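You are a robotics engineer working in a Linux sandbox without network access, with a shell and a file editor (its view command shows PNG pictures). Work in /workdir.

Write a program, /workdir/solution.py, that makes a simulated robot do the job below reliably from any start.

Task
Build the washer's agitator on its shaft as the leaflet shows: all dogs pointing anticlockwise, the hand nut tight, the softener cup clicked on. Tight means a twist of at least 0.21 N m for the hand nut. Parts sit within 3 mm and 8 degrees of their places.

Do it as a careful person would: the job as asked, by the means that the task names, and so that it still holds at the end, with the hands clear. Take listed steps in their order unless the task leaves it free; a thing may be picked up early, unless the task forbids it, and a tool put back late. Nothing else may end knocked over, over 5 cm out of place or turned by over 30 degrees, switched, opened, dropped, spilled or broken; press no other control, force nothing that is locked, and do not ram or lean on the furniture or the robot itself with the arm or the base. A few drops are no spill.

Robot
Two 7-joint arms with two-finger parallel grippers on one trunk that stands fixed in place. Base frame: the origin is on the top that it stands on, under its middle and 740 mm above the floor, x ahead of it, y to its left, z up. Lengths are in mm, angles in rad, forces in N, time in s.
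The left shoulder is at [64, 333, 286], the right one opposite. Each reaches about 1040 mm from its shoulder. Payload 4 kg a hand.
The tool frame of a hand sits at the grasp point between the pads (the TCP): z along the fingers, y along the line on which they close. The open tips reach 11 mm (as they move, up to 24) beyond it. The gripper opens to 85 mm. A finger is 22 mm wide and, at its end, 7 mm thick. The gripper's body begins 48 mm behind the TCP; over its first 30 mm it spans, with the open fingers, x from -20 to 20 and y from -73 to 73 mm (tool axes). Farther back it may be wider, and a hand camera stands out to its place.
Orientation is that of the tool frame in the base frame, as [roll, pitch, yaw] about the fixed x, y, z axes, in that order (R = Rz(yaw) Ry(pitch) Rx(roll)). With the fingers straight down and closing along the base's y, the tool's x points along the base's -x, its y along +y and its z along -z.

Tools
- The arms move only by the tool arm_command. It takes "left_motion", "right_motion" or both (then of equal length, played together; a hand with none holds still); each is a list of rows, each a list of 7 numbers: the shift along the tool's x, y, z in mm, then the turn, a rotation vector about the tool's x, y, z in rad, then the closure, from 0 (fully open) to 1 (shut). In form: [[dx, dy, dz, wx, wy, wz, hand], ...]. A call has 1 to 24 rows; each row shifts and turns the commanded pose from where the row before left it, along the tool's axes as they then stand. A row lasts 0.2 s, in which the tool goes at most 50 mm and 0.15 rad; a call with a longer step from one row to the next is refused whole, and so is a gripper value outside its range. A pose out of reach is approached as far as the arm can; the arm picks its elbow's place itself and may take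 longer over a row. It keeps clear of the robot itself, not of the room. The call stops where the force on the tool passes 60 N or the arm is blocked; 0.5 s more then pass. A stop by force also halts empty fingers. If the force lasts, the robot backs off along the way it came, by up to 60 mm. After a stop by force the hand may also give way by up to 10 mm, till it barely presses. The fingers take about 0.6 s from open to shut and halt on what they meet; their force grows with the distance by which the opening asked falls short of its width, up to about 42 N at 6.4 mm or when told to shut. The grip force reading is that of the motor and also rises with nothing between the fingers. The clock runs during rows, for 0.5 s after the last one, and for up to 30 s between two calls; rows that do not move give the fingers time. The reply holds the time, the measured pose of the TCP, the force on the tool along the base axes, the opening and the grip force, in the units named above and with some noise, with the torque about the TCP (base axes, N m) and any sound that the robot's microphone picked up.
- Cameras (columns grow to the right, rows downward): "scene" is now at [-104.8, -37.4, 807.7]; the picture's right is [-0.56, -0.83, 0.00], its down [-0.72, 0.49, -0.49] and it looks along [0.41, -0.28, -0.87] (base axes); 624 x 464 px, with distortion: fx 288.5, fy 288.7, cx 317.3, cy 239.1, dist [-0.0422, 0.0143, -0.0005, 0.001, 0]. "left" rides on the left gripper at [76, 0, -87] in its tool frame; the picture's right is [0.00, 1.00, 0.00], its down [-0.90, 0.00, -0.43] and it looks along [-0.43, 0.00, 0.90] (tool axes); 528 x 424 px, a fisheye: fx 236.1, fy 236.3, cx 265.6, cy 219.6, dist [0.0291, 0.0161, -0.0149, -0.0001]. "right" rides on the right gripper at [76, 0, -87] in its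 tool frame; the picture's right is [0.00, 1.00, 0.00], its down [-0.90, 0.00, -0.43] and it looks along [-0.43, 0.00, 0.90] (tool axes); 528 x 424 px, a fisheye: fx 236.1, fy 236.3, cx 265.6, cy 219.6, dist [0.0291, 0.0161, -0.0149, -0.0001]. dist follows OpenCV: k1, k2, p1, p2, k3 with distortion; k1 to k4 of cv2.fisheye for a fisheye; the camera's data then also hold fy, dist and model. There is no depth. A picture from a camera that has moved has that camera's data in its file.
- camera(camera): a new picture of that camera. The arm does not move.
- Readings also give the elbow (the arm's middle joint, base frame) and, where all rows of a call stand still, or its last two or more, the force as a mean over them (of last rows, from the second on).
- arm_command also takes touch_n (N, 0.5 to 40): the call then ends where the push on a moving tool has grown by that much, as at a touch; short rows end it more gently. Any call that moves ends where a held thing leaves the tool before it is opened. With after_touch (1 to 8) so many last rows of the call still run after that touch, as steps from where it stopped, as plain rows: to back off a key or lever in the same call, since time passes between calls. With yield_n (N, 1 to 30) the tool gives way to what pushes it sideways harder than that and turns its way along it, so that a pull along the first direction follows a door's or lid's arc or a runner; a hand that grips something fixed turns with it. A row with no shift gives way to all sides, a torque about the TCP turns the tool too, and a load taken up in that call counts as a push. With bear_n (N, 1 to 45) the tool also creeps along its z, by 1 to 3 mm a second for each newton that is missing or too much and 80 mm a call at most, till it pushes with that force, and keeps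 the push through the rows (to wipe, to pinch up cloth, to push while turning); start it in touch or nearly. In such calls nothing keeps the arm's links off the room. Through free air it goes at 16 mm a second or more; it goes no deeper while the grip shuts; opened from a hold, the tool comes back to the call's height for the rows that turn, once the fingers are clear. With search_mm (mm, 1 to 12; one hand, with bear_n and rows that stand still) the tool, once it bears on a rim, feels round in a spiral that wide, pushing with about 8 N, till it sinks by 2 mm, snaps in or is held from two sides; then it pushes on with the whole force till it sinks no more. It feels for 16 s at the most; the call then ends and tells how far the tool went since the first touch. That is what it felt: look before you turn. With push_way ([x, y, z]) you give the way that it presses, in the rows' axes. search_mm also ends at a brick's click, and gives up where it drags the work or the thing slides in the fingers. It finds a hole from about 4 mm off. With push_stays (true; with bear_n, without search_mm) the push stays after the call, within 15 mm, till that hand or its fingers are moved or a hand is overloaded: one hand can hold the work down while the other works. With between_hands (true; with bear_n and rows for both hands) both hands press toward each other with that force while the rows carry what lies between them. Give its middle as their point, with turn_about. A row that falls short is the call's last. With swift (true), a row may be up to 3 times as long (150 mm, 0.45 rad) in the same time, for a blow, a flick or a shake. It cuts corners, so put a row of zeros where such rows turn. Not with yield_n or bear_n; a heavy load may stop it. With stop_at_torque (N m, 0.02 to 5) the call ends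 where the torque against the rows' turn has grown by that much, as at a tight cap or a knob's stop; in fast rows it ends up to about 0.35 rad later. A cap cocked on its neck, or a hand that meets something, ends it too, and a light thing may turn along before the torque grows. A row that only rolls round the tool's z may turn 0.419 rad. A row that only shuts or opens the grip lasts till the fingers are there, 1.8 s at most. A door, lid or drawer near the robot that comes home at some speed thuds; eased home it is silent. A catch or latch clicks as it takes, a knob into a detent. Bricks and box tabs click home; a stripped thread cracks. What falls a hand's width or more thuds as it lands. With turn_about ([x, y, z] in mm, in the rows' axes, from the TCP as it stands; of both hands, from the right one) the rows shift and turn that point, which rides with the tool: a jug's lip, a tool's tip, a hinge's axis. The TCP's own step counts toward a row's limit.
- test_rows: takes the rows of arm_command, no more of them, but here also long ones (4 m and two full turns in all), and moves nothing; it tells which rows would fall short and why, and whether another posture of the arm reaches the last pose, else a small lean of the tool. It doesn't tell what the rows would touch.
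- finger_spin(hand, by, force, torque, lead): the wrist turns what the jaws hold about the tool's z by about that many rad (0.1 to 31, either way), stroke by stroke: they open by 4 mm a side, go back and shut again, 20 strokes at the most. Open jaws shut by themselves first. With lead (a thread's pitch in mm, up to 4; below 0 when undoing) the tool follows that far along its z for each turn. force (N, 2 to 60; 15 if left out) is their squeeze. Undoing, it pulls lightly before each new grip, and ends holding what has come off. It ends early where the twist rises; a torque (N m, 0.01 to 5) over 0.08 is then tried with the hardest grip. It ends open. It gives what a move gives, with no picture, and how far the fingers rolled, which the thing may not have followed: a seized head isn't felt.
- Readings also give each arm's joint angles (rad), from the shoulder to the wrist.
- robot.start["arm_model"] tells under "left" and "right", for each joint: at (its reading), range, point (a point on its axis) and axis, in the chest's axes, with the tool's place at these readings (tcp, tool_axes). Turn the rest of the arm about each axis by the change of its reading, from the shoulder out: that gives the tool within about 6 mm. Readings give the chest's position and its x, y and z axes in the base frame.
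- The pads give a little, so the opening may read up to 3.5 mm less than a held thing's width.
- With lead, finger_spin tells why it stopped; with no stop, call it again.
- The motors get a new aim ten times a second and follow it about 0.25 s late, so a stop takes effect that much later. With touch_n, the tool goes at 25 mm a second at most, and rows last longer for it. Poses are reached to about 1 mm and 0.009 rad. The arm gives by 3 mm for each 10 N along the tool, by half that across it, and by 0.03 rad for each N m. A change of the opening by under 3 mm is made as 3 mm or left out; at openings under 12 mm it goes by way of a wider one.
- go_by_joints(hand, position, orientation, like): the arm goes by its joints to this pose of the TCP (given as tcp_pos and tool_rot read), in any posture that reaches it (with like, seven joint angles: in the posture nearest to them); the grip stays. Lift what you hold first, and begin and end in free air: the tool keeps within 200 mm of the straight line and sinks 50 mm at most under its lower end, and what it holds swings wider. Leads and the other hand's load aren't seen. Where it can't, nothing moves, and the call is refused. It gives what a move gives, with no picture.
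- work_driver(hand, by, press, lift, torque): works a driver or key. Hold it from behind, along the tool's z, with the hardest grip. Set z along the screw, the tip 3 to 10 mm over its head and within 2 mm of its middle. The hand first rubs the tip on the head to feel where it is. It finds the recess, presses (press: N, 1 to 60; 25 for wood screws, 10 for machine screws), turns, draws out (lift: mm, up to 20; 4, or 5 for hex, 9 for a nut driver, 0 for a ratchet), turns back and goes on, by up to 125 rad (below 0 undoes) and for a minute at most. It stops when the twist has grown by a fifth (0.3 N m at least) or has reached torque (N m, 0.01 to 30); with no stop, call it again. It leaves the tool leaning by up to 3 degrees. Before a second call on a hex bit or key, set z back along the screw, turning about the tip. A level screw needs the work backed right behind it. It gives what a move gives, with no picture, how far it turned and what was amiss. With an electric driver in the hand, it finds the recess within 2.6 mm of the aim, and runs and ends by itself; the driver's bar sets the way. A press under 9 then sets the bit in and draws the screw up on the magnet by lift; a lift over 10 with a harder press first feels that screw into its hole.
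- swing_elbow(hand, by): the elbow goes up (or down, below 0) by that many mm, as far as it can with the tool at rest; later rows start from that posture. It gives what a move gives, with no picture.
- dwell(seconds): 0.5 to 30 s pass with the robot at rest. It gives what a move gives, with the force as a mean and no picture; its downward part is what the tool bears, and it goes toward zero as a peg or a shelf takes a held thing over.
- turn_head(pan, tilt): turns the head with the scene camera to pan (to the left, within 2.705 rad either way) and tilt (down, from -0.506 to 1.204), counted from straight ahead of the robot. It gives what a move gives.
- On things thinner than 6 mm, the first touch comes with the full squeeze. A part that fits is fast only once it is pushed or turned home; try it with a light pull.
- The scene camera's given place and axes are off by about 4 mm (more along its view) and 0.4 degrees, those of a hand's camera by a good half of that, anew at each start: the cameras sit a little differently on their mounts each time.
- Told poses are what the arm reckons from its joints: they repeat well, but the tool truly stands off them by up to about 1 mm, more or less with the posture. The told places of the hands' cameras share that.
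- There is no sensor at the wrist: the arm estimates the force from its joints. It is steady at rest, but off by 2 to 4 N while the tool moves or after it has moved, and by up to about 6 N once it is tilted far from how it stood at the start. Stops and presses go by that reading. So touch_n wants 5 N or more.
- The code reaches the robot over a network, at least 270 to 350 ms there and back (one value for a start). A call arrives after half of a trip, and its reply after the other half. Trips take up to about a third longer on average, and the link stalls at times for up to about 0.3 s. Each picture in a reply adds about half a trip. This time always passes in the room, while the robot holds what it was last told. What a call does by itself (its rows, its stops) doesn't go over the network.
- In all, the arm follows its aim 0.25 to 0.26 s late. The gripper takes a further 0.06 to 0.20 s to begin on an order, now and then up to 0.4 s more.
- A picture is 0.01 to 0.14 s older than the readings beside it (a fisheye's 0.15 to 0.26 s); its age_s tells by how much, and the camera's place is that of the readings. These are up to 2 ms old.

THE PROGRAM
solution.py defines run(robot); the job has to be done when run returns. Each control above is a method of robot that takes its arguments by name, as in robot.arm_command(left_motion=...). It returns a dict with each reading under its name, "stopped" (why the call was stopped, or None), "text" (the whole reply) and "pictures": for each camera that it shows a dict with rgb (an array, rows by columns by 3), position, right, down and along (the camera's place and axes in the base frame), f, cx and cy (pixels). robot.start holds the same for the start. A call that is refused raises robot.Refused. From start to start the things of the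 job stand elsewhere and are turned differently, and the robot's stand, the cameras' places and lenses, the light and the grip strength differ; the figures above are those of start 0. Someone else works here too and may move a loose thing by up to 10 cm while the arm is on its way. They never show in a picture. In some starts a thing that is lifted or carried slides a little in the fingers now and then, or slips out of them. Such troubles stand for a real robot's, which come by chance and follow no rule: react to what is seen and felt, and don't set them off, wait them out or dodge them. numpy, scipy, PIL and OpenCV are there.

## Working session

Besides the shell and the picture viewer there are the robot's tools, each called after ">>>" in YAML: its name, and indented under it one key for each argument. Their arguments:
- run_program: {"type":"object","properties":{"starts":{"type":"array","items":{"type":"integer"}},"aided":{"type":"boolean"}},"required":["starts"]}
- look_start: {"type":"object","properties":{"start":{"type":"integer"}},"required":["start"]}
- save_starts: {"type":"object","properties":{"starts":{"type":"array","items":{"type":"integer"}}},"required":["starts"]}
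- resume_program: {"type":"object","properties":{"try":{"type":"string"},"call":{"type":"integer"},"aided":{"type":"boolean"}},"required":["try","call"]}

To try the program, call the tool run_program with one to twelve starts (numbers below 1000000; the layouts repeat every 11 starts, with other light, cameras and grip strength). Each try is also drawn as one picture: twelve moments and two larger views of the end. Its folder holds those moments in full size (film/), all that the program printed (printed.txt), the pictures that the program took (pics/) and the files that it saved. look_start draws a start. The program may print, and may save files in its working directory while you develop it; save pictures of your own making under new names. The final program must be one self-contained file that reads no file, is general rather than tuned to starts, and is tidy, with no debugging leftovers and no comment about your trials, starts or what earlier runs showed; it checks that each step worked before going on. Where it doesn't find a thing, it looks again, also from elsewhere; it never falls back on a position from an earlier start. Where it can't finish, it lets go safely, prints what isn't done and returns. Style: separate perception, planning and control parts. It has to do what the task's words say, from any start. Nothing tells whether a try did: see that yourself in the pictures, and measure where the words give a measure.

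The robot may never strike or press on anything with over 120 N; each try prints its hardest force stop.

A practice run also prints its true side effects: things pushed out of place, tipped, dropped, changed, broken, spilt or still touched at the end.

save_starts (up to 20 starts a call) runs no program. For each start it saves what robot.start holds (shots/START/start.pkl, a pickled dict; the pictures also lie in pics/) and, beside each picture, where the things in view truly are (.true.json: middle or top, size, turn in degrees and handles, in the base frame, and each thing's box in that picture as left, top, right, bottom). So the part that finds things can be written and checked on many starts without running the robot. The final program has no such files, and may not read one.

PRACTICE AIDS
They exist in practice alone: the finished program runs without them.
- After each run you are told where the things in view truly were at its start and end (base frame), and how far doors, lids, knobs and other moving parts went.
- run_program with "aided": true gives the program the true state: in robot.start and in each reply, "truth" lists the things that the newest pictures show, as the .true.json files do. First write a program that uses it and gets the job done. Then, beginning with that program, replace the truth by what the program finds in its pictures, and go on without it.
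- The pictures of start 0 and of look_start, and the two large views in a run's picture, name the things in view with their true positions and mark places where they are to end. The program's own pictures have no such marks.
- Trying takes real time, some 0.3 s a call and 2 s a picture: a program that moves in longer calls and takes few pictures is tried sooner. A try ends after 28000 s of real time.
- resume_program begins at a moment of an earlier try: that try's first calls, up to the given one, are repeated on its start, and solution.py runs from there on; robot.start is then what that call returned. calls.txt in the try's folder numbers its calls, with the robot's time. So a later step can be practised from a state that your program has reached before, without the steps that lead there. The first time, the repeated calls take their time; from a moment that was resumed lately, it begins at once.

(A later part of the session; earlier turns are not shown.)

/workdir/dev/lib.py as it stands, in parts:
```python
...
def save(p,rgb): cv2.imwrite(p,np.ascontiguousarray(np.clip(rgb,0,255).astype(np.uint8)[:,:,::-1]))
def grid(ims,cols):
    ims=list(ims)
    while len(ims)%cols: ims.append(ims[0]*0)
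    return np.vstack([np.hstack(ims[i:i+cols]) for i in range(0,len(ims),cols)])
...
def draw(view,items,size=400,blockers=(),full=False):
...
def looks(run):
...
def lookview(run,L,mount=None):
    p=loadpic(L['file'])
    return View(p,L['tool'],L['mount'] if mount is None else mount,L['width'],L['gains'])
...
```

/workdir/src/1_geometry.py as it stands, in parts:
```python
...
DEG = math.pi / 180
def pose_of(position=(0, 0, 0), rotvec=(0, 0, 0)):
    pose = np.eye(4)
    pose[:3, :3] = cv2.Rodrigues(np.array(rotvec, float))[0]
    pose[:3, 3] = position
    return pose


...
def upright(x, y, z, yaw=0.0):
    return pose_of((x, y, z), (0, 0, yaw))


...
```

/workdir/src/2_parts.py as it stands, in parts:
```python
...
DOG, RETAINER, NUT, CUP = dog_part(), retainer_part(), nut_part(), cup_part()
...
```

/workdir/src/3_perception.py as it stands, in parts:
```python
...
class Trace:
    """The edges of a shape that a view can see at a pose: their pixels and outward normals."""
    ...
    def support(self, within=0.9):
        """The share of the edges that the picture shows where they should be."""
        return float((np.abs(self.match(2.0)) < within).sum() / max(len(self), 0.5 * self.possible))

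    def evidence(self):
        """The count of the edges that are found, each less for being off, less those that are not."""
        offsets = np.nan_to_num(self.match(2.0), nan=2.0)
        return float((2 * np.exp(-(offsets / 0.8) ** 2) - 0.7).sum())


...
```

```bash
cd /workdir; n=$(grep -n 'recheck (array(\[-0.2,  0. ,  0.2\])' runs/035_start50/trace.txt | cut -d: -f1); sed -n "$((n-8)),$((n+150))p" runs/035_start50/trace.txt | cut -c1-210
```

```text
    561 r 1246.8 [397.6, -276.3, 34.6] [3.141, 0.0, -0.006] F [0.1, -1.2, 0.6] w 24.7 0.0 q [0.1, 0.6, -0.0, 2.2, 0.0, 0.4, -0.2] {'touch_n': 8.0}
    562 r 1248.3 [397.6, -276.3, 34.9] [3.142, 0.0, 0.002] F [-0.1, -0.4, 0.1] w 12.7 40.7 q [0.1, 0.6, -0.0, 2.2, 0.0, 0.4, -0.2] 
    look 564
grip dog [-5.30e-01 -3.00e-02  3.49e+01] -89.7 0.98 moved [-0.52  0.33]
    565 r 1251.5 [397.2, -276.6, 54.5] [3.142, 0.0, 0.002] F [-0.9, -1.0, -1.0] w 12.7 41.1 q [0.1, 0.5, -0.0, 2.2, 0.0, 0.4, -0.2] 
carry [70, 70, 70, 70, 94, 102, 102, 175, 175, 207, 217, 231, 241, 251, 271, 271]
    566 r 1257.1 [200.3, -218.5, 270.6] [3.142, 0.0, 0.0] F [-0.4, 0.1, -0.5] w 12.7 40.8 q [0.5, -0.3, -0.1, 2.2, -0.0, 1.2, -0.6] 
    look 568
recheck (array([-0.2,  0. ,  0.2]), array([-0., -0., -5.]))
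    569 r 1260.5 [200.4, -218.7, 238.4] [-3.138, 0.002, 0.087] F [-0.8, -0.9, -0.3] w 12.7 41.3 q [0.6, -0.2, -0.1, 2.3, -0.0, 1.1, -0.5] 
    570 r 1261.6 [200.5, -218.8, 238.6] [-3.138, 0.0, 0.087] F [-0.6, -0.6, -0.2] w 12.7 41.1 q [0.6, -0.2, -0.1, 2.3, -0.0, 1.1, -0.5] 
    571 r 1263.6 [201.0, -218.5, 217.9] [-3.14, 0.0, 0.087] F [-1.3, -0.1, 8.0] w 12.7 40.4 q [0.6, -0.2, -0.1, 2.3, -0.0, 1.0, -0.5] {'touch_n': 12}
lowered dog [ 0.5  0.5 -0.2] 182.8 True
    572 r 1265.5 [200.9, -218.1, 218.1] [-3.138, 0.002, 0.087] F [-0.6, 1.3, 1.1] w 17.7 0.2 q [0.6, -0.2, -0.1, 2.3, -0.0, 1.0, -0.5] 
    573 r 1267.2 [200.8, -219.7, 276.4] [-3.138, 0.0, 0.087] F [-0.4, -0.5, 0.1] w 17.7 0.1 q [0.6, -0.3, -0.1, 2.2, -0.0, 1.2, -0.5] 
    look 575
confirm dog [ 0.1 -0.2 -0.6] 5.4 1.0
SETBACK the dog is not seen in its seat
    576 r 1270.2 [200.9, -219.6, 276.0] [-3.14, 0.002, 0.087] F [-0.2, -0.3, 0.0] w 17.7 0.0 q [0.6, -0.3, -0.1, 2.2, -0.0, 1.2, -0.5] 
    577 r 1272.4 [146.5, -196.6, 275.5] [-3.14, -0.005, -0.793] F [-1.4, 0.1, 0.8] w 17.7 0.1 q [0.4, -0.4, -0.4, 2.2, -0.1, 1.3, -1.5] 
    578 r 1273.4 [146.7, -196.4, 275.6] [-3.14, -0.002, -0.79] F [-1.2, 0.1, 0.8] w 17.7 0.1 q [0.4, -0.4, -0.4, 2.2, -0.1, 1.3, -1.5] 
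    look 580
confirm dog [ 0.8  0.1 -0.1] 5.5 1.0
take again dog [ 0.   0.  -0.1] 5.5
    581 r 1276.6 [146.7, -196.4, 275.6] [-3.14, -0.002, -0.79] F [-1.4, 0.0, 0.8] w 17.7 0.1 q [0.4, -0.4, -0.4, 2.2, -0.1, 1.3, -1.5] 
    582 r 1278.8 [199.8, -219.0, 275.6] [-3.138, 0.003, 0.094] F [-1.6, 0.0, 1.7] w 17.7 0.2 q [0.5, -0.3, -0.1, 2.2, -0.0, 1.2, -0.5] 
    583 r 1279.9 [199.6, -219.0, 275.7] [-3.14, 0.002, 0.091] F [-1.6, 0.0, 1.6] w 17.7 0.0 q [0.5, -0.3, -0.1, 2.2, -0.0, 1.2, -0.5] 
    584 r 1281.2 [199.6, -219.0, 275.6] [-3.14, 0.002, 0.091] F [-1.5, 0.0, 1.5] w 17.7 0.0 q [0.5, -0.3, -0.1, 2.2, -0.0, 1.2, -0.5] 
    585 r 1282.2 [199.6, -219.0, 275.6] [-3.14, 0.002, 0.091] F [-1.6, 0.1, 1.5] w 17.7 0.1 q [0.5, -0.3, -0.1, 2.2, -0.0, 1.2, -0.5] 
    586 r 1283.3 [199.6, -219.0, 275.6] [-3.14, 0.002, 0.091] F [-1.6, 0.2, 1.7] w 17.7 0.1 q [0.5, -0.3, -0.1, 2.2, -0.0, 1.2, -0.5] 
    587 r 1285.7 [199.6, -218.7, 237.5] [-3.14, 0.003, 0.091] F [0.4, -0.5, 1.3] w 17.7 0.0 q [0.5, -0.2, -0.1, 2.3, -0.0, 1.1, -0.5] {'touch_n': 8.0}
    588 r 1287.9 [200.1, -218.8, 219.6] [-3.14, 0.003, 0.091] F [-0.5, -1.1, 1.1] w 17.9 0.0 q [0.5, -0.2, -0.1, 2.3, -0.0, 1.0, -0.5] {'touch_n': 8.0} stopped in row 5 (right hand): the force on the tool chang
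SETBACK the fingers met something on the way to the dog
    589 r 1289.5 [200.0, -219.6, 279.9] [-3.138, 0.0, 0.091] F [-0.6, -0.3, -0.7] w 17.9 0.1 q [0.5, -0.3, -0.1, 2.2, -0.0, 1.2, -0.5] 
    look 591
    592 r 1292.9 [199.8, -219.4, 279.7] [-3.14, 0.002, 0.091] F [-0.7, -0.3, -0.5] w 17.9 0.1 q [0.5, -0.3, -0.1, 2.2, -0.0, 1.2, -0.5] 
    593 r 1295.2 [146.8, -196.7, 279.3] [-3.14, -0.002, -0.792] F [-0.3, -0.8, 0.7] w 17.7 0.1 q [0.3, -0.4, -0.4, 2.2, -0.1, 1.3, -1.5] 
    594 r 1296.3 [146.0, -195.9, 275.4] [-3.142, 0.0, -0.789] F [-0.7, -0.7, 0.8] w 17.7 0.2 q [0.3, -0.4, -0.4, 2.2, -0.1, 1.3, -1.5] 
    look 596
confirm dog [ 0.6 -0.1 -0.2] 5.2 1.0
take again dog [ 0.   0.  -0.2] 5.2
    597 r 1299.4 [146.1, -195.9, 275.7] [-3.142, 0.0, -0.789] F [-0.5, -0.7, 0.9] w 17.7 0.0 q [0.3, -0.4, -0.4, 2.2, -0.1, 1.3, -1.5] 
    598 r 1301.6 [200.2, -219.0, 275.7] [-3.14, 0.005, 0.093] F [0.9, -0.9, -0.6] w 17.7 0.0 q [0.5, -0.3, -0.1, 2.2, -0.0, 1.2, -0.5] 
    599 r 1302.7 [200.2, -219.0, 275.8] [-3.14, 0.004, 0.089] F [1.0, -0.8, -0.5] w 17.7 0.0 q [0.5, -0.3, -0.1, 2.2, -0.0, 1.2, -0.5] 
    600 r 1303.9 [200.2, -219.0, 275.7] [-3.14, 0.004, 0.089] F [0.9, -0.8, -0.5] w 17.7 0.1 q [0.5, -0.3, -0.1, 2.2, -0.0, 1.2, -0.5] 
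    601 r 1305.0 [200.2, -219.0, 275.7] [-3.14, 0.004, 0.089] F [0.9, -0.7, -0.7] w 17.7 0.1 q [0.5, -0.3, -0.1, 2.2, -0.0, 1.2, -0.5] 
    602 r 1306.0 [200.2, -219.0, 275.7] [-3.14, 0.004, 0.089] F [1.0, -0.8, -0.6] w 17.7 0.1 q [0.5, -0.3, -0.1, 2.2, -0.0, 1.2, -0.5] 
    603 r 1308.5 [199.9, -218.9, 237.3] [-3.14, 0.005, 0.089] F [-1.6, -0.2, 0.6] w 17.7 0.1 q [0.5, -0.2, -0.1, 2.3, -0.0, 1.1, -0.5] {'touch_n': 8.0}
    604 r 1310.5 [200.1, -218.5, 219.4] [-3.142, 0.005, 0.089] F [-0.9, 0.2, 1.6] w 17.9 0.7 q [0.5, -0.2, -0.1, 2.3, -0.0, 1.0, -0.5] {'touch_n': 8.0} stopped in row 5 (right hand): the force on the tool chang
SETBACK the fingers met something on the way to the dog
    605 r 1312.2 [199.9, -219.1, 280.4] [-3.138, 0.002, 0.089] F [0.0, -0.9, -1.1] w 17.7 0.0 q [0.5, -0.3, -0.1, 2.2, -0.0, 1.3, -0.5] 
    look 607
    608 r 1315.5 [200.0, -219.1, 280.3] [-3.14, 0.004, 0.089] F [0.0, -1.1, -0.7] w 17.7 0.0 q [0.5, -0.3, -0.1, 2.2, -0.0, 1.3, -0.5] 
    609 r 1317.7 [146.4, -196.0, 279.7] [3.14, -0.003, -0.793] F [0.4, -0.6, 1.3] w 17.7 0.2 q [0.3, -0.4, -0.4, 2.2, -0.2, 1.3, -1.4] 
    610 r 1318.7 [146.7, -195.9, 276.3] [3.138, -0.002, -0.791] F [0.5, -0.3, 0.9] w 17.7 0.0 q [0.3, -0.4, -0.4, 2.2, -0.2, 1.3, -1.4] 
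    look 612
confirm dog [ 0.9 -0.  -0.2] 4.9 1.0
take again dog [ 0.   0.  -0.2] 4.9
    613 r 1321.9 [146.7, -195.9, 276.5] [3.138, -0.002, -0.791] F [0.5, -0.4, 0.9] w 17.7 0.1 q [0.3, -0.4, -0.4, 2.2, -0.2, 1.3, -1.4] 
    614 r 1324.2 [199.9, -219.3, 275.7] [3.138, 0.002, 0.084] F [-1.1, 0.8, 0.4] w 17.7 0.1 q [0.5, -0.3, -0.1, 2.2, -0.0, 1.2, -0.5] 
    615 r 1325.2 [199.8, -219.3, 275.8] [3.138, 0.0, 0.082] F [-1.0, 1.0, 0.6] w 17.7 0.0 q [0.5, -0.3, -0.1, 2.2, -0.0, 1.2, -0.5] 
    616 r 1326.5 [199.8, -219.3, 275.7] [3.138, 0.0, 0.082] F [-1.0, 0.7, 0.5] w 17.7 0.1 q [0.5, -0.3, -0.1, 2.2, -0.0, 1.2, -0.5] 
    617 r 1327.5 [199.8, -219.4, 275.7] [3.138, 0.0, 0.082] F [-0.9, 0.9, 0.5] w 17.7 0.0 q [0.5, -0.3, -0.1, 2.2, -0.0, 1.2, -0.5] 
    618 r 1328.6 [199.8, -219.3, 275.7] [3.138, 0.0, 0.082] F [-0.9, 0.8, 0.4] w 17.7 0.0 q [0.5, -0.3, -0.1, 2.2, -0.0, 1.2, -0.5] 
    619 r 1331.0 [200.0, -219.3, 237.1] [3.137, 0.002, 0.082] F [-0.2, -0.4, 0.0] w 17.7 0.1 q [0.5, -0.2, -0.1, 2.3, -0.0, 1.1, -0.5] {'touch_n': 8.0}
    620 r 1333.1 [200.6, -219.1, 219.5] [3.137, 0.002, 0.082] F [-0.7, -0.7, 1.6] w 17.9 0.3 q [0.5, -0.2, -0.1, 2.3, -0.0, 1.0, -0.5] {'touch_n': 8.0} stopped in row 5 (right hand): the force on the tool chang
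SETBACK the fingers met something on the way to the dog
    621 r 1334.8 [199.8, -219.1, 280.2] [3.14, -0.002, 0.08] F [-0.9, -0.1, -0.4] w 17.9 0.0 q [0.5, -0.3, -0.1, 2.2, -0.0, 1.2, -0.5] 
    look 623
    624 r 1338.1 [199.7, -219.2, 279.7] [3.138, 0.0, 0.082] F [-1.1, -0.2, -0.4] w 17.9 0.1 q [0.5, -0.3, -0.1, 2.2, -0.0, 1.2, -0.5] 
    625 r 1340.4 [146.0, -195.9, 279.3] [-3.14, -0.001, -0.791] F [-1.2, -0.7, 0.4] w 17.7 0.0 q [0.3, -0.4, -0.4, 2.2, -0.2, 1.3, -1.4] 
    626 r 1341.5 [146.8, -196.3, 275.4] [-3.142, 0.002, -0.791] F [-1.0, 0.4, 0.1] w 17.7 0.0 q [0.3, -0.4, -0.4, 2.2, -0.2, 1.3, -1.4] 
    look 628
confirm dog [ 0.6 -0.1 -0.2] 4.9 1.0
take again dog [ 0.   0.  -0.2] 4.9
    629 r 1344.6 [146.8, -196.3, 275.7] [-3.142, 0.002, -0.791] F [-1.3, 0.4, -0.1] w 17.7 0.0 q [0.3, -0.4, -0.4, 2.2, -0.2, 1.3, -1.4] 
    630 r 1346.8 [200.4, -218.9, 275.6] [3.142, 0.002, 0.089] F [0.0, -1.0, 0.3] w 17.7 0.0 q [0.5, -0.3, -0.1, 2.2, -0.0, 1.2, -0.5] 
    631 r 1347.9 [200.3, -218.9, 275.7] [3.142, 0.0, 0.085] F [-0.1, -1.2, 0.3] w 17.7 0.0 q [0.5, -0.3, -0.1, 2.2, -0.0, 1.2, -0.5] 
    632 r 1349.1 [200.3, -218.9, 275.7] [3.142, 0.0, 0.085] F [0.0, -1.2, 0.3] w 17.7 0.1 q [0.5, -0.3, -0.1, 2.2, -0.0, 1.2, -0.5] 
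    633 r 1350.1 [200.3, -218.9, 275.7] [3.142, 0.0, 0.085] F [-0.1, -1.1, 0.3] w 17.7 0.0 q [0.5, -0.3, -0.1, 2.2, -0.0, 1.2, -0.5] 
    634 r 1351.2 [200.3, -218.9, 275.7] [3.142, 0.0, 0.085] F [-0.1, -1.1, 0.3] w 17.7 0.1 q [0.5, -0.3, -0.1, 2.2, -0.0, 1.2, -0.5] 
    635 r 1353.7 [199.8, -219.1, 237.0] [3.142, 0.002, 0.085] F [-1.6, -2.0, 0.9] w 17.7 0.1 q [0.5, -0.2, -0.1, 2.3, -0.0, 1.1, -0.5] {'touch_n': 8.0}
    636 r 1355.8 [200.2, -218.7, 219.4] [3.14, 0.002, 0.085] F [0.4, -0.7, 0.7] w 17.9 0.5 q [0.5, -0.2, -0.2, 2.3, -0.0, 1.0, -0.5] {'touch_n': 8.0} stopped in row 5 (right hand): the force on the tool changed
SETBACK the fingers met something on the way to the dog
    637 r 1357.4 [200.2, -219.0, 280.0] [-3.14, -0.002, 0.085] F [-1.3, 0.1, 0.1] w 17.7 0.1 q [0.5, -0.3, -0.1, 2.2, -0.0, 1.2, -0.5] 
    look 639
    640 r 1360.7 [200.3, -219.0, 280.0] [3.142, 0.0, 0.085] F [-1.6, -0.3, 0.0] w 17.7 0.1 q [0.5, -0.3, -0.1, 2.2, -0.0, 1.2, -0.5] 
    641 r 1362.9 [146.7, -195.9, 279.7] [3.14, -0.005, -0.787] F [2.1, -1.3, 0.0] w 17.7 0.1 q [0.2, -0.4, -0.5, 2.2, -0.2, 1.3, -1.4] 
    642 r 1364.0 [146.4, -195.8, 276.5] [3.138, -0.002, -0.785] F [0.5, -0.5, 0.1] w 17.7 0.1 q [0.2, -0.4, -0.5, 2.2, -0.2, 1.3, -1.4] 
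    look 644
confirm dog [0.7 0.1 0. ] 4.9 1.0
take again dog [0. 0. 0.] 4.9
    645 r 1367.0 [146.4, -195.8, 276.7] [3.14, -0.002, -0.785] F [0.5, -0.4, 0.2] w 17.7 0.1 q [0.2, -0.4, -0.5, 2.2, -0.2, 1.3, -1.4] 
    646 r 1369.3 [200.3, -219.2, 276.1] [3.14, 0.005, 0.085] F [-0.2, -0.6, -0.8] w 17.7 0.0 q [0.4, -0.3, -0.2, 2.2, -0.0, 1.2, -0.5] 
    647 r 1370.3 [200.1, -219.2, 276.2] [3.14, 0.004, 0.084] F [-0.2, -0.5, -0.7] w 17.7 0.0 q [0.4, -0.3, -0.2, 2.2, -0.0, 1.2, -0.5] 
    648 r 1371.6 [200.1, -219.2, 276.1] [3.14, 0.004, 0.084] F [-0.2, -0.4, -0.7] w 17.7 0.0 q [0.4, -0.3, -0.2, 2.2, -0.0, 1.2, -0.5] 
    649 r 1372.6 [200.1, -219.2, 276.1] [3.14, 0.004, 0.084] F [-0.1, -0.5, -0.7] w 17.7 0.0 q [0.4, -0.3, -0.2, 2.2, -0.0, 1.2, -0.5] 
    650 r 1373.7 [200.1, -219.2, 276.1] [3.14, 0.004, 0.084] F [-0.2, -0.5, -0.6] w 17.7 0.0 q [0.4, -0.3, -0.2, 2.2, -0.0, 1.2, -0.5] 
    651 r 1376.0 [200.3, -219.1, 237.6] [3.14, 0.004, 0.084] F [-1.8, -1.4, 0.0] w 17.7 0.1 q [0.4, -0.2, -0.2, 2.3, -0.0, 1.1, -0.5] {'touch_n': 8.0}
    652 r 1377.9 [200.6, -218.7, 219.4] [3.138, 0.003, 0.082] F [-1.7, -1.3, 6.0] w 17.9 0.5 q [0.4, -0.2, -0.2, 2.3, -0.0, 1.0, -0.5] {'touch_n': 8.0}
    653 r 1379.4 [200.9, -218.6, 219.3] [-3.14, -0.002, 0.082] F [-0.9, -1.2, 6.7] w 12.7 40.8 q [0.4, -0.2, -0.2, 2.3, -0.0, 1.0, -0.5] 
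    654 r 1380.4 [201.0, -218.7, 219.7] [-3.14, -0.004, -0.003] F [-1.6, -1.0, 1.4] w 12.7 40.8 q [0.4, -0.2, -0.2, 2.3, -0.0, 1.0, -0.6] 
    655 r 1381.5 [201.4, -218.3, 219.2] [-3.14, -0.004, -0.003] F [-2.4, -1.0, 5.6] w 12.7 40.7 q [0.4, -0.2, -0.2, 2.3, -0.0, 1.0, -0.6] {'touch_n': 12}
lowered dog [ 0.5  0.4 -0.1] 182.9 True
    656 r 1383.3 [201.4, -218.3, 219.6] [-3.14, -0.004, -0.003] F [-1.2, -1.0, 1.9] w 17.7 0.1 q [0.4, -0.2, -0.2, 2.3, -0.0, 1.0, -0.6] 
    657 r 1384.7 [200.5, -219.3, 276.3] [-3.138, -0.005, -0.003] F [-0.9, -1.8, -1.8] w 17.7 0.0 q [0.4, -0.3, -0.2, 2.2, -0.1, 1.2, -0.6] 
    look 659
confirm dog [ 0.4  1.4 -1.6] -4.6 0.98
SETBACK the dog is not seen in its seat
    660 r 1387.6 [201.1, -218.4, 276.3] [-3.14, -0.004, -0.003] F [-1.2, -1.8, -1.3] w 17.7 0.1 q [0.4, -0.3, -0.2, 2.2, -0.1, 1.2, -0.6] 
    661 r 1389.7 [146.4, -196.0, 276.3] [-3.14, -0.002, -0.792] F [-0.6, -0.2, 0.5] w 17.7 0.0 q [0.2, -0.4, -0.5, 2.2, -0.2, 1.3, -1.4] 
    662 r 1390.8 [146.7, -195.9, 276.3] [-3.14, 0.0, -0.789] F [-0.5, -0.3, 0.5] w 17.7 0.0 q [0.2, -0.4, -0.5, 2.2, -0.2, 1.3, -1.4] 
    look 664
confirm dog [ 1.2  1.3 -0.3] -4.7 1.0
take again dog [ 0.   0.  -0.3] -4.7
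    665 r 1393.9 [146.7, -195.9, 276.3] [-3.14, 0.0, -0.789] F [-0.3, -0.2, 0.4] w 17.7 0.1 q [0.2, -0.4, -0.5, 2.2, -0.2, 1.3, -1.4] 
    666 r 1396.0 [199.9, -218.7, 276.1] [-3.142, -0.002, -0.08] F [-1.2, 2.2, -0.2] w 17.7 0.0 q [0.4, -0.3, -0.2, 2.2, -0.1, 1.2, -0.6] 
    667 r 1397.0 [199.7, -218.7, 276.2] [3.141, -0.003, -0.084] F [-1.3, 2.2, -0.2] w 17.7 0.0 q [0.4, -0.3, -0.2, 2.2, -0.1, 1.2, -0.6] 
    668 r 1398.3 [199.7, -218.7, 276.2] [3.141, -0.003, -0.084] F [-1.2, 2.3, -0.2] w 17.7 0.0 q [0.4, -0.3, -0.2, 2.2, -0.1, 1.2, -0.6] 
    669 r 1399.4 [199.7, -218.7, 276.2] [3.141, -0.003, -0.084] F [-1.1, 2.2, -0.1] w 17.7 0.1 q [0.4, -0.3, -0.2, 2.2, -0.1, 1.2, -0.6] 
    670 r 1400.4 [199.7, -218.7, 276.2] [3.141, -0.003, -0.084] F [-1.3, 2.4, -0.1] w 17.7 0.1 q [0.4, -0.3, -0.2, 2.2, -0.1, 1.2, -0.6] 
    671 r 1402.9 [200.5, -219.0, 237.5] [3.141, -0.003, -0.084] F [-1.2, -0.2, 1.6] w 17.7 0.1 q [0.4, -0.2, -0.2, 2.3, -0.1, 1.1, -0.6] {'touch_n': 8.0}
    672 r 1403.9 [199.1, -218.4, 237.7] [-3.141, -0.004, -0.082] F [-1.0, -0.2, 1.3] w 17.7 0.1 q [0.4, -0.2, -0.2, 2.3, -0.1, 1.1, -0.6] 
    673 r 1405.0 [200.1, -219.0, 236.5] [3.141, -0.004, -0.084] F [-0.1, -0.2, 0.7] w 17.7 0.1 q [0.4, -0.2, -0.2, 2.3, -0.1, 1.1, -0.6] 
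    674 r 1406.8 [200.3, -219.5, 219.7] [3.138, -0.005, -0.084] F [-2.6, -0.6, 7.9] w 17.7 0.2 q [0.4, -0.2, -0.2, 2.3, -0.1, 1.0, -0.7] {'touch_n': 8.0}
    675 r 1408.3 [200.8, -218.9, 219.1] [3.14, 0.002, -0.082] F [-1.1, -0.9, 8.1] w 12.7 40.5 q [0.4, -0.2, -0.2, 2.3, -0.1, 1.0, -0.6] 
    676 r 1409.3 [200.9, -218.7, 219.5] [3.14, 0.002, -0.002] F [0.7, -0.9, 0.7] w 12.7 41.2 q [0.4, -0.2, -0.2, 2.3, -0.1, 1.0, -0.6] 
    677 r 1410.4 [201.2, -218.4, 219.0] [-3.142, 0.0, -0.002] F [-0.5, -0.9, 4.3] w 12.7 40.9 q [0.4, -0.2, -0.2, 2.3, -0.1, 1.0, -0.6] {'touch_n': 12}
lowered dog [ 0.5  0.5 -0.4] 182.6 True
    678 r 1412.3 [201.6, -218.4, 219.6] [3.14, 0.0, -0.002] F [-0.2, -0.7, 0.5] w 17.7 0.1 q [0.4, -0.2, -0.2, 2.3, -0.1, 1.0, -0.6] 
    679 r 1413.7 [201.0, -219.3, 276.2] [-3.142, 0.0, -0.004] F [0.5, -1.3, -0.2] w 17.7 0.1 q [0.4, -0.3, -0.2, 2.2, -0.1, 1.2, -0.6] 
    look 681
confirm dog [ 0.3  0.3 -1.6] -4.3 0.98
SETBACK the dog is not seen in its seat
    682 r 1416.7 [201.2, -219.1, 276.1] [3.14, 0.0, -0.002] F [0.4, -1.3, 0.1] w 17.7 0.0 q [0.4, -0.3, -0.2, 2.2, -0.1, 1.2, -0.6] 
    683 r 1418.8 [146.4, -196.1, 275.9] [-3.142, -0.005, -0.791] F [-1.1, -0.5, -1.2] w 17.7 0.1 q [0.2, -0.4, -0.5, 2.2, -0.2, 1.3, -1.4] 
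    684 r 1419.9 [146.6, -196.0, 275.9] [3.139, -0.004, -0.787] F [-1.2, -0.3, -1.3] w 17.7 0.1 q [0.2, -0.4, -0.5, 2.2, -0.2, 1.3, -1.4] 
    look 686
confirm dog [ 1.3  0.3 -0.2] -4.8 1.0
take again dog [ 0.   0.  -0.2] -4.8
    687 r 1423.0 [146.6, -196.1, 275.9] [3.139, -0.004, -0.787] F [-1.3, -0.4, -1.3] w 17.7 0.1 q [0.2, -0.4, -0.5, 2.2, -0.2, 1.3, -1.4] 
    688 r 1425.1 [200.5, -218.4, 275.6] [-3.142, 0.004, -0.082] F [-1.6, -0.2, 0.4] w 17.7 0.0 q [0.4, -0.3, -0.2, 2.2, -0.1, 1.2, -0.6] 
    689 r 1426.2 [200.4, -218.4, 275.7] [3.141, 0.001, -0.086] F [-1.6, -0.2, 0.4] w 17.7 0.1 q [0.4, -0.3, -0.2, 2.2, -0.1, 1.2, -0.6] 
    690 r 1427.5 [200.4, -218.4, 275.7] [3.141, 0.001, -0.086] F [-1.7, 0.0, 0.4] w 17.7 0.0 q [0.4, -0.3, -0.2, 2.2, -0.1, 1.2, -0.6] 
    691 r 1428.5 [200.4, -218.4, 275.7] [3.141, 0.001, -0.086] F [-1.7, -0.1, 0.6] w 17.7 0.1 q [0.4, -0.3, -0.2, 2.2, -0.1, 1.2, -0.6] 
    692 r 1429.6 [200.4, -218.4, 275.7] [3.141, 0.001, -0.086] F [-1.7, -0.3, 0.4] w 17.7 0.1 q [0.4, -0.3, -0.2, 2.2, -0.1, 1.2, -0.6] 
    693 r 1432.0 [200.4, -219.0, 237.6] [3.14, 0.001, -0.086] F [0.0, 1.1, -0.2] w 17.7 0.1 q [0.3, -0.2, -0.2, 2.3, -0.1, 1.1, -0.6] {'touch_n': 8.0}
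    694 r 1433.1 [200.3, -219.1, 237.7] [3.141, 0.001, -0.086] F [-0.1, 0.7, 0.1] w 17.7 0.1 q [0.3, -0.2, -0.2, 2.3, -0.1, 1.1, -0.6] 
    695 r 1435.2 [200.3, -218.4, 219.6] [3.14, 0.001, -0.086] F [-1.1, -0.5, 1.2] w 17.7 0.2 q [0.3, -0.2, -0.3, 2.3, -0.1, 1.0, -0.6] {'touch_n': 8.0} stopped in row 5 (right hand): the force on the tool chang
SETBACK the fingers met something on the way to the dog
    696 r 1436.9 [200.1, -219.0, 280.1] [3.141, 0.0, -0.086] F [-0.4, -0.6, -0.5] w 17.7 0.0 q [0.3, -0.3, -0.2, 2.2, -0.1, 1.3, -0.6] 
    look 698
    699 r 1440.2 [199.9, -219.0, 279.6] [3.141, 0.001, -0.086] F [-0.4, -0.6, -0.3] w 17.7 0.0 q [0.3, -0.3, -0.2, 2.2, -0.1, 1.3, -0.6] 
    700 r 1442.3 [146.7, -195.9, 279.5] [3.138, -0.003, -0.794] F [0.2, 0.0, -0.4] w 17.7 0.1 q [0.2, -0.4, -0.5, 2.2, -0.2, 1.3, -1.4] 
    701 r 1443.3 [146.6, -196.0, 275.5] [3.136, -0.002, -0.79] F [0.0, 0.1, -0.4] w 17.7 0.0 q [0.2, -0.4, -0.5, 2.2, -0.2, 1.3, -1.4] 
    look 703
confirm dog [ 1.3  0.7 -0.3] -5.1 1.0
take again dog [ 0.   0.  -0.3] -5.1
    704 r 1446.5 [146.8, -195.9, 275.8] [3.138, -0.002, -0.79] F [-0.2, 0.0, -0.5] w 17.7 0.1 q [0.2, -0.4, -0.5, 2.2, -0.2, 1.3, -1.4] 
```

```bash
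cd /workdir; cat > dev/t36.py <<'E'
exec(open('/workdir/dev/lib.py').read())
run='035_start50'
LL={L['call']:L for L in looks(run)}
v0,v1=lookview(run,LL[564]),lookview(run,LL[568])
grip=pose_of((-.53,-.03,34.9))@pose_of(rotvec=(math.pi,0,0))
# try both senses
ims=[]
for v in (v0,v1):
    best=None
    for yaw in np.arange(0,360,2.):
        g=grip@upright(0,0,0,yaw*DEG)
        s=Trace(v,DOG.shape,v.tool@g).support()
        if best is None or s>best[0]: best=(s,yaw,g)
    print(best[:2])
    for d in (-6,-4,-2,0,2,4,6):
        g=grip@upright(0,0,0,(90*round(best[1]/90)+d)*DEG); t=Trace(v,DOG.shape,v.tool@g); print(d,len(t),round(t.support(),2),round(t.evidence(),1))
    ims.append(draw(v,[(DOG.shape,v.tool@grip@upright(0,0,0,90*round(best[1]/90)*DEG))],size=500))
save('/workdir/tmp/a.png',grid(ims,2))
E
python3 dev/t36.py
```

```text
(1.0, np.float64(90.0))
-6 40 0.68 22.7
-4 43 0.79 27.5
-2 46 0.85 37.6
0 47 1.0 43.2
2 47 0.74 28.9
4 46 0.61 18.0
6 42 0.6 16.5
(0.925, np.float64(84.0))
-6 40 0.93 33.9
-4 43 0.79 28.2
-2 46 0.61 17.4
0 47 0.64 20.5
2 47 0.66 22.1
4 46 0.63 17.8
6 42 0.64 17.5
```

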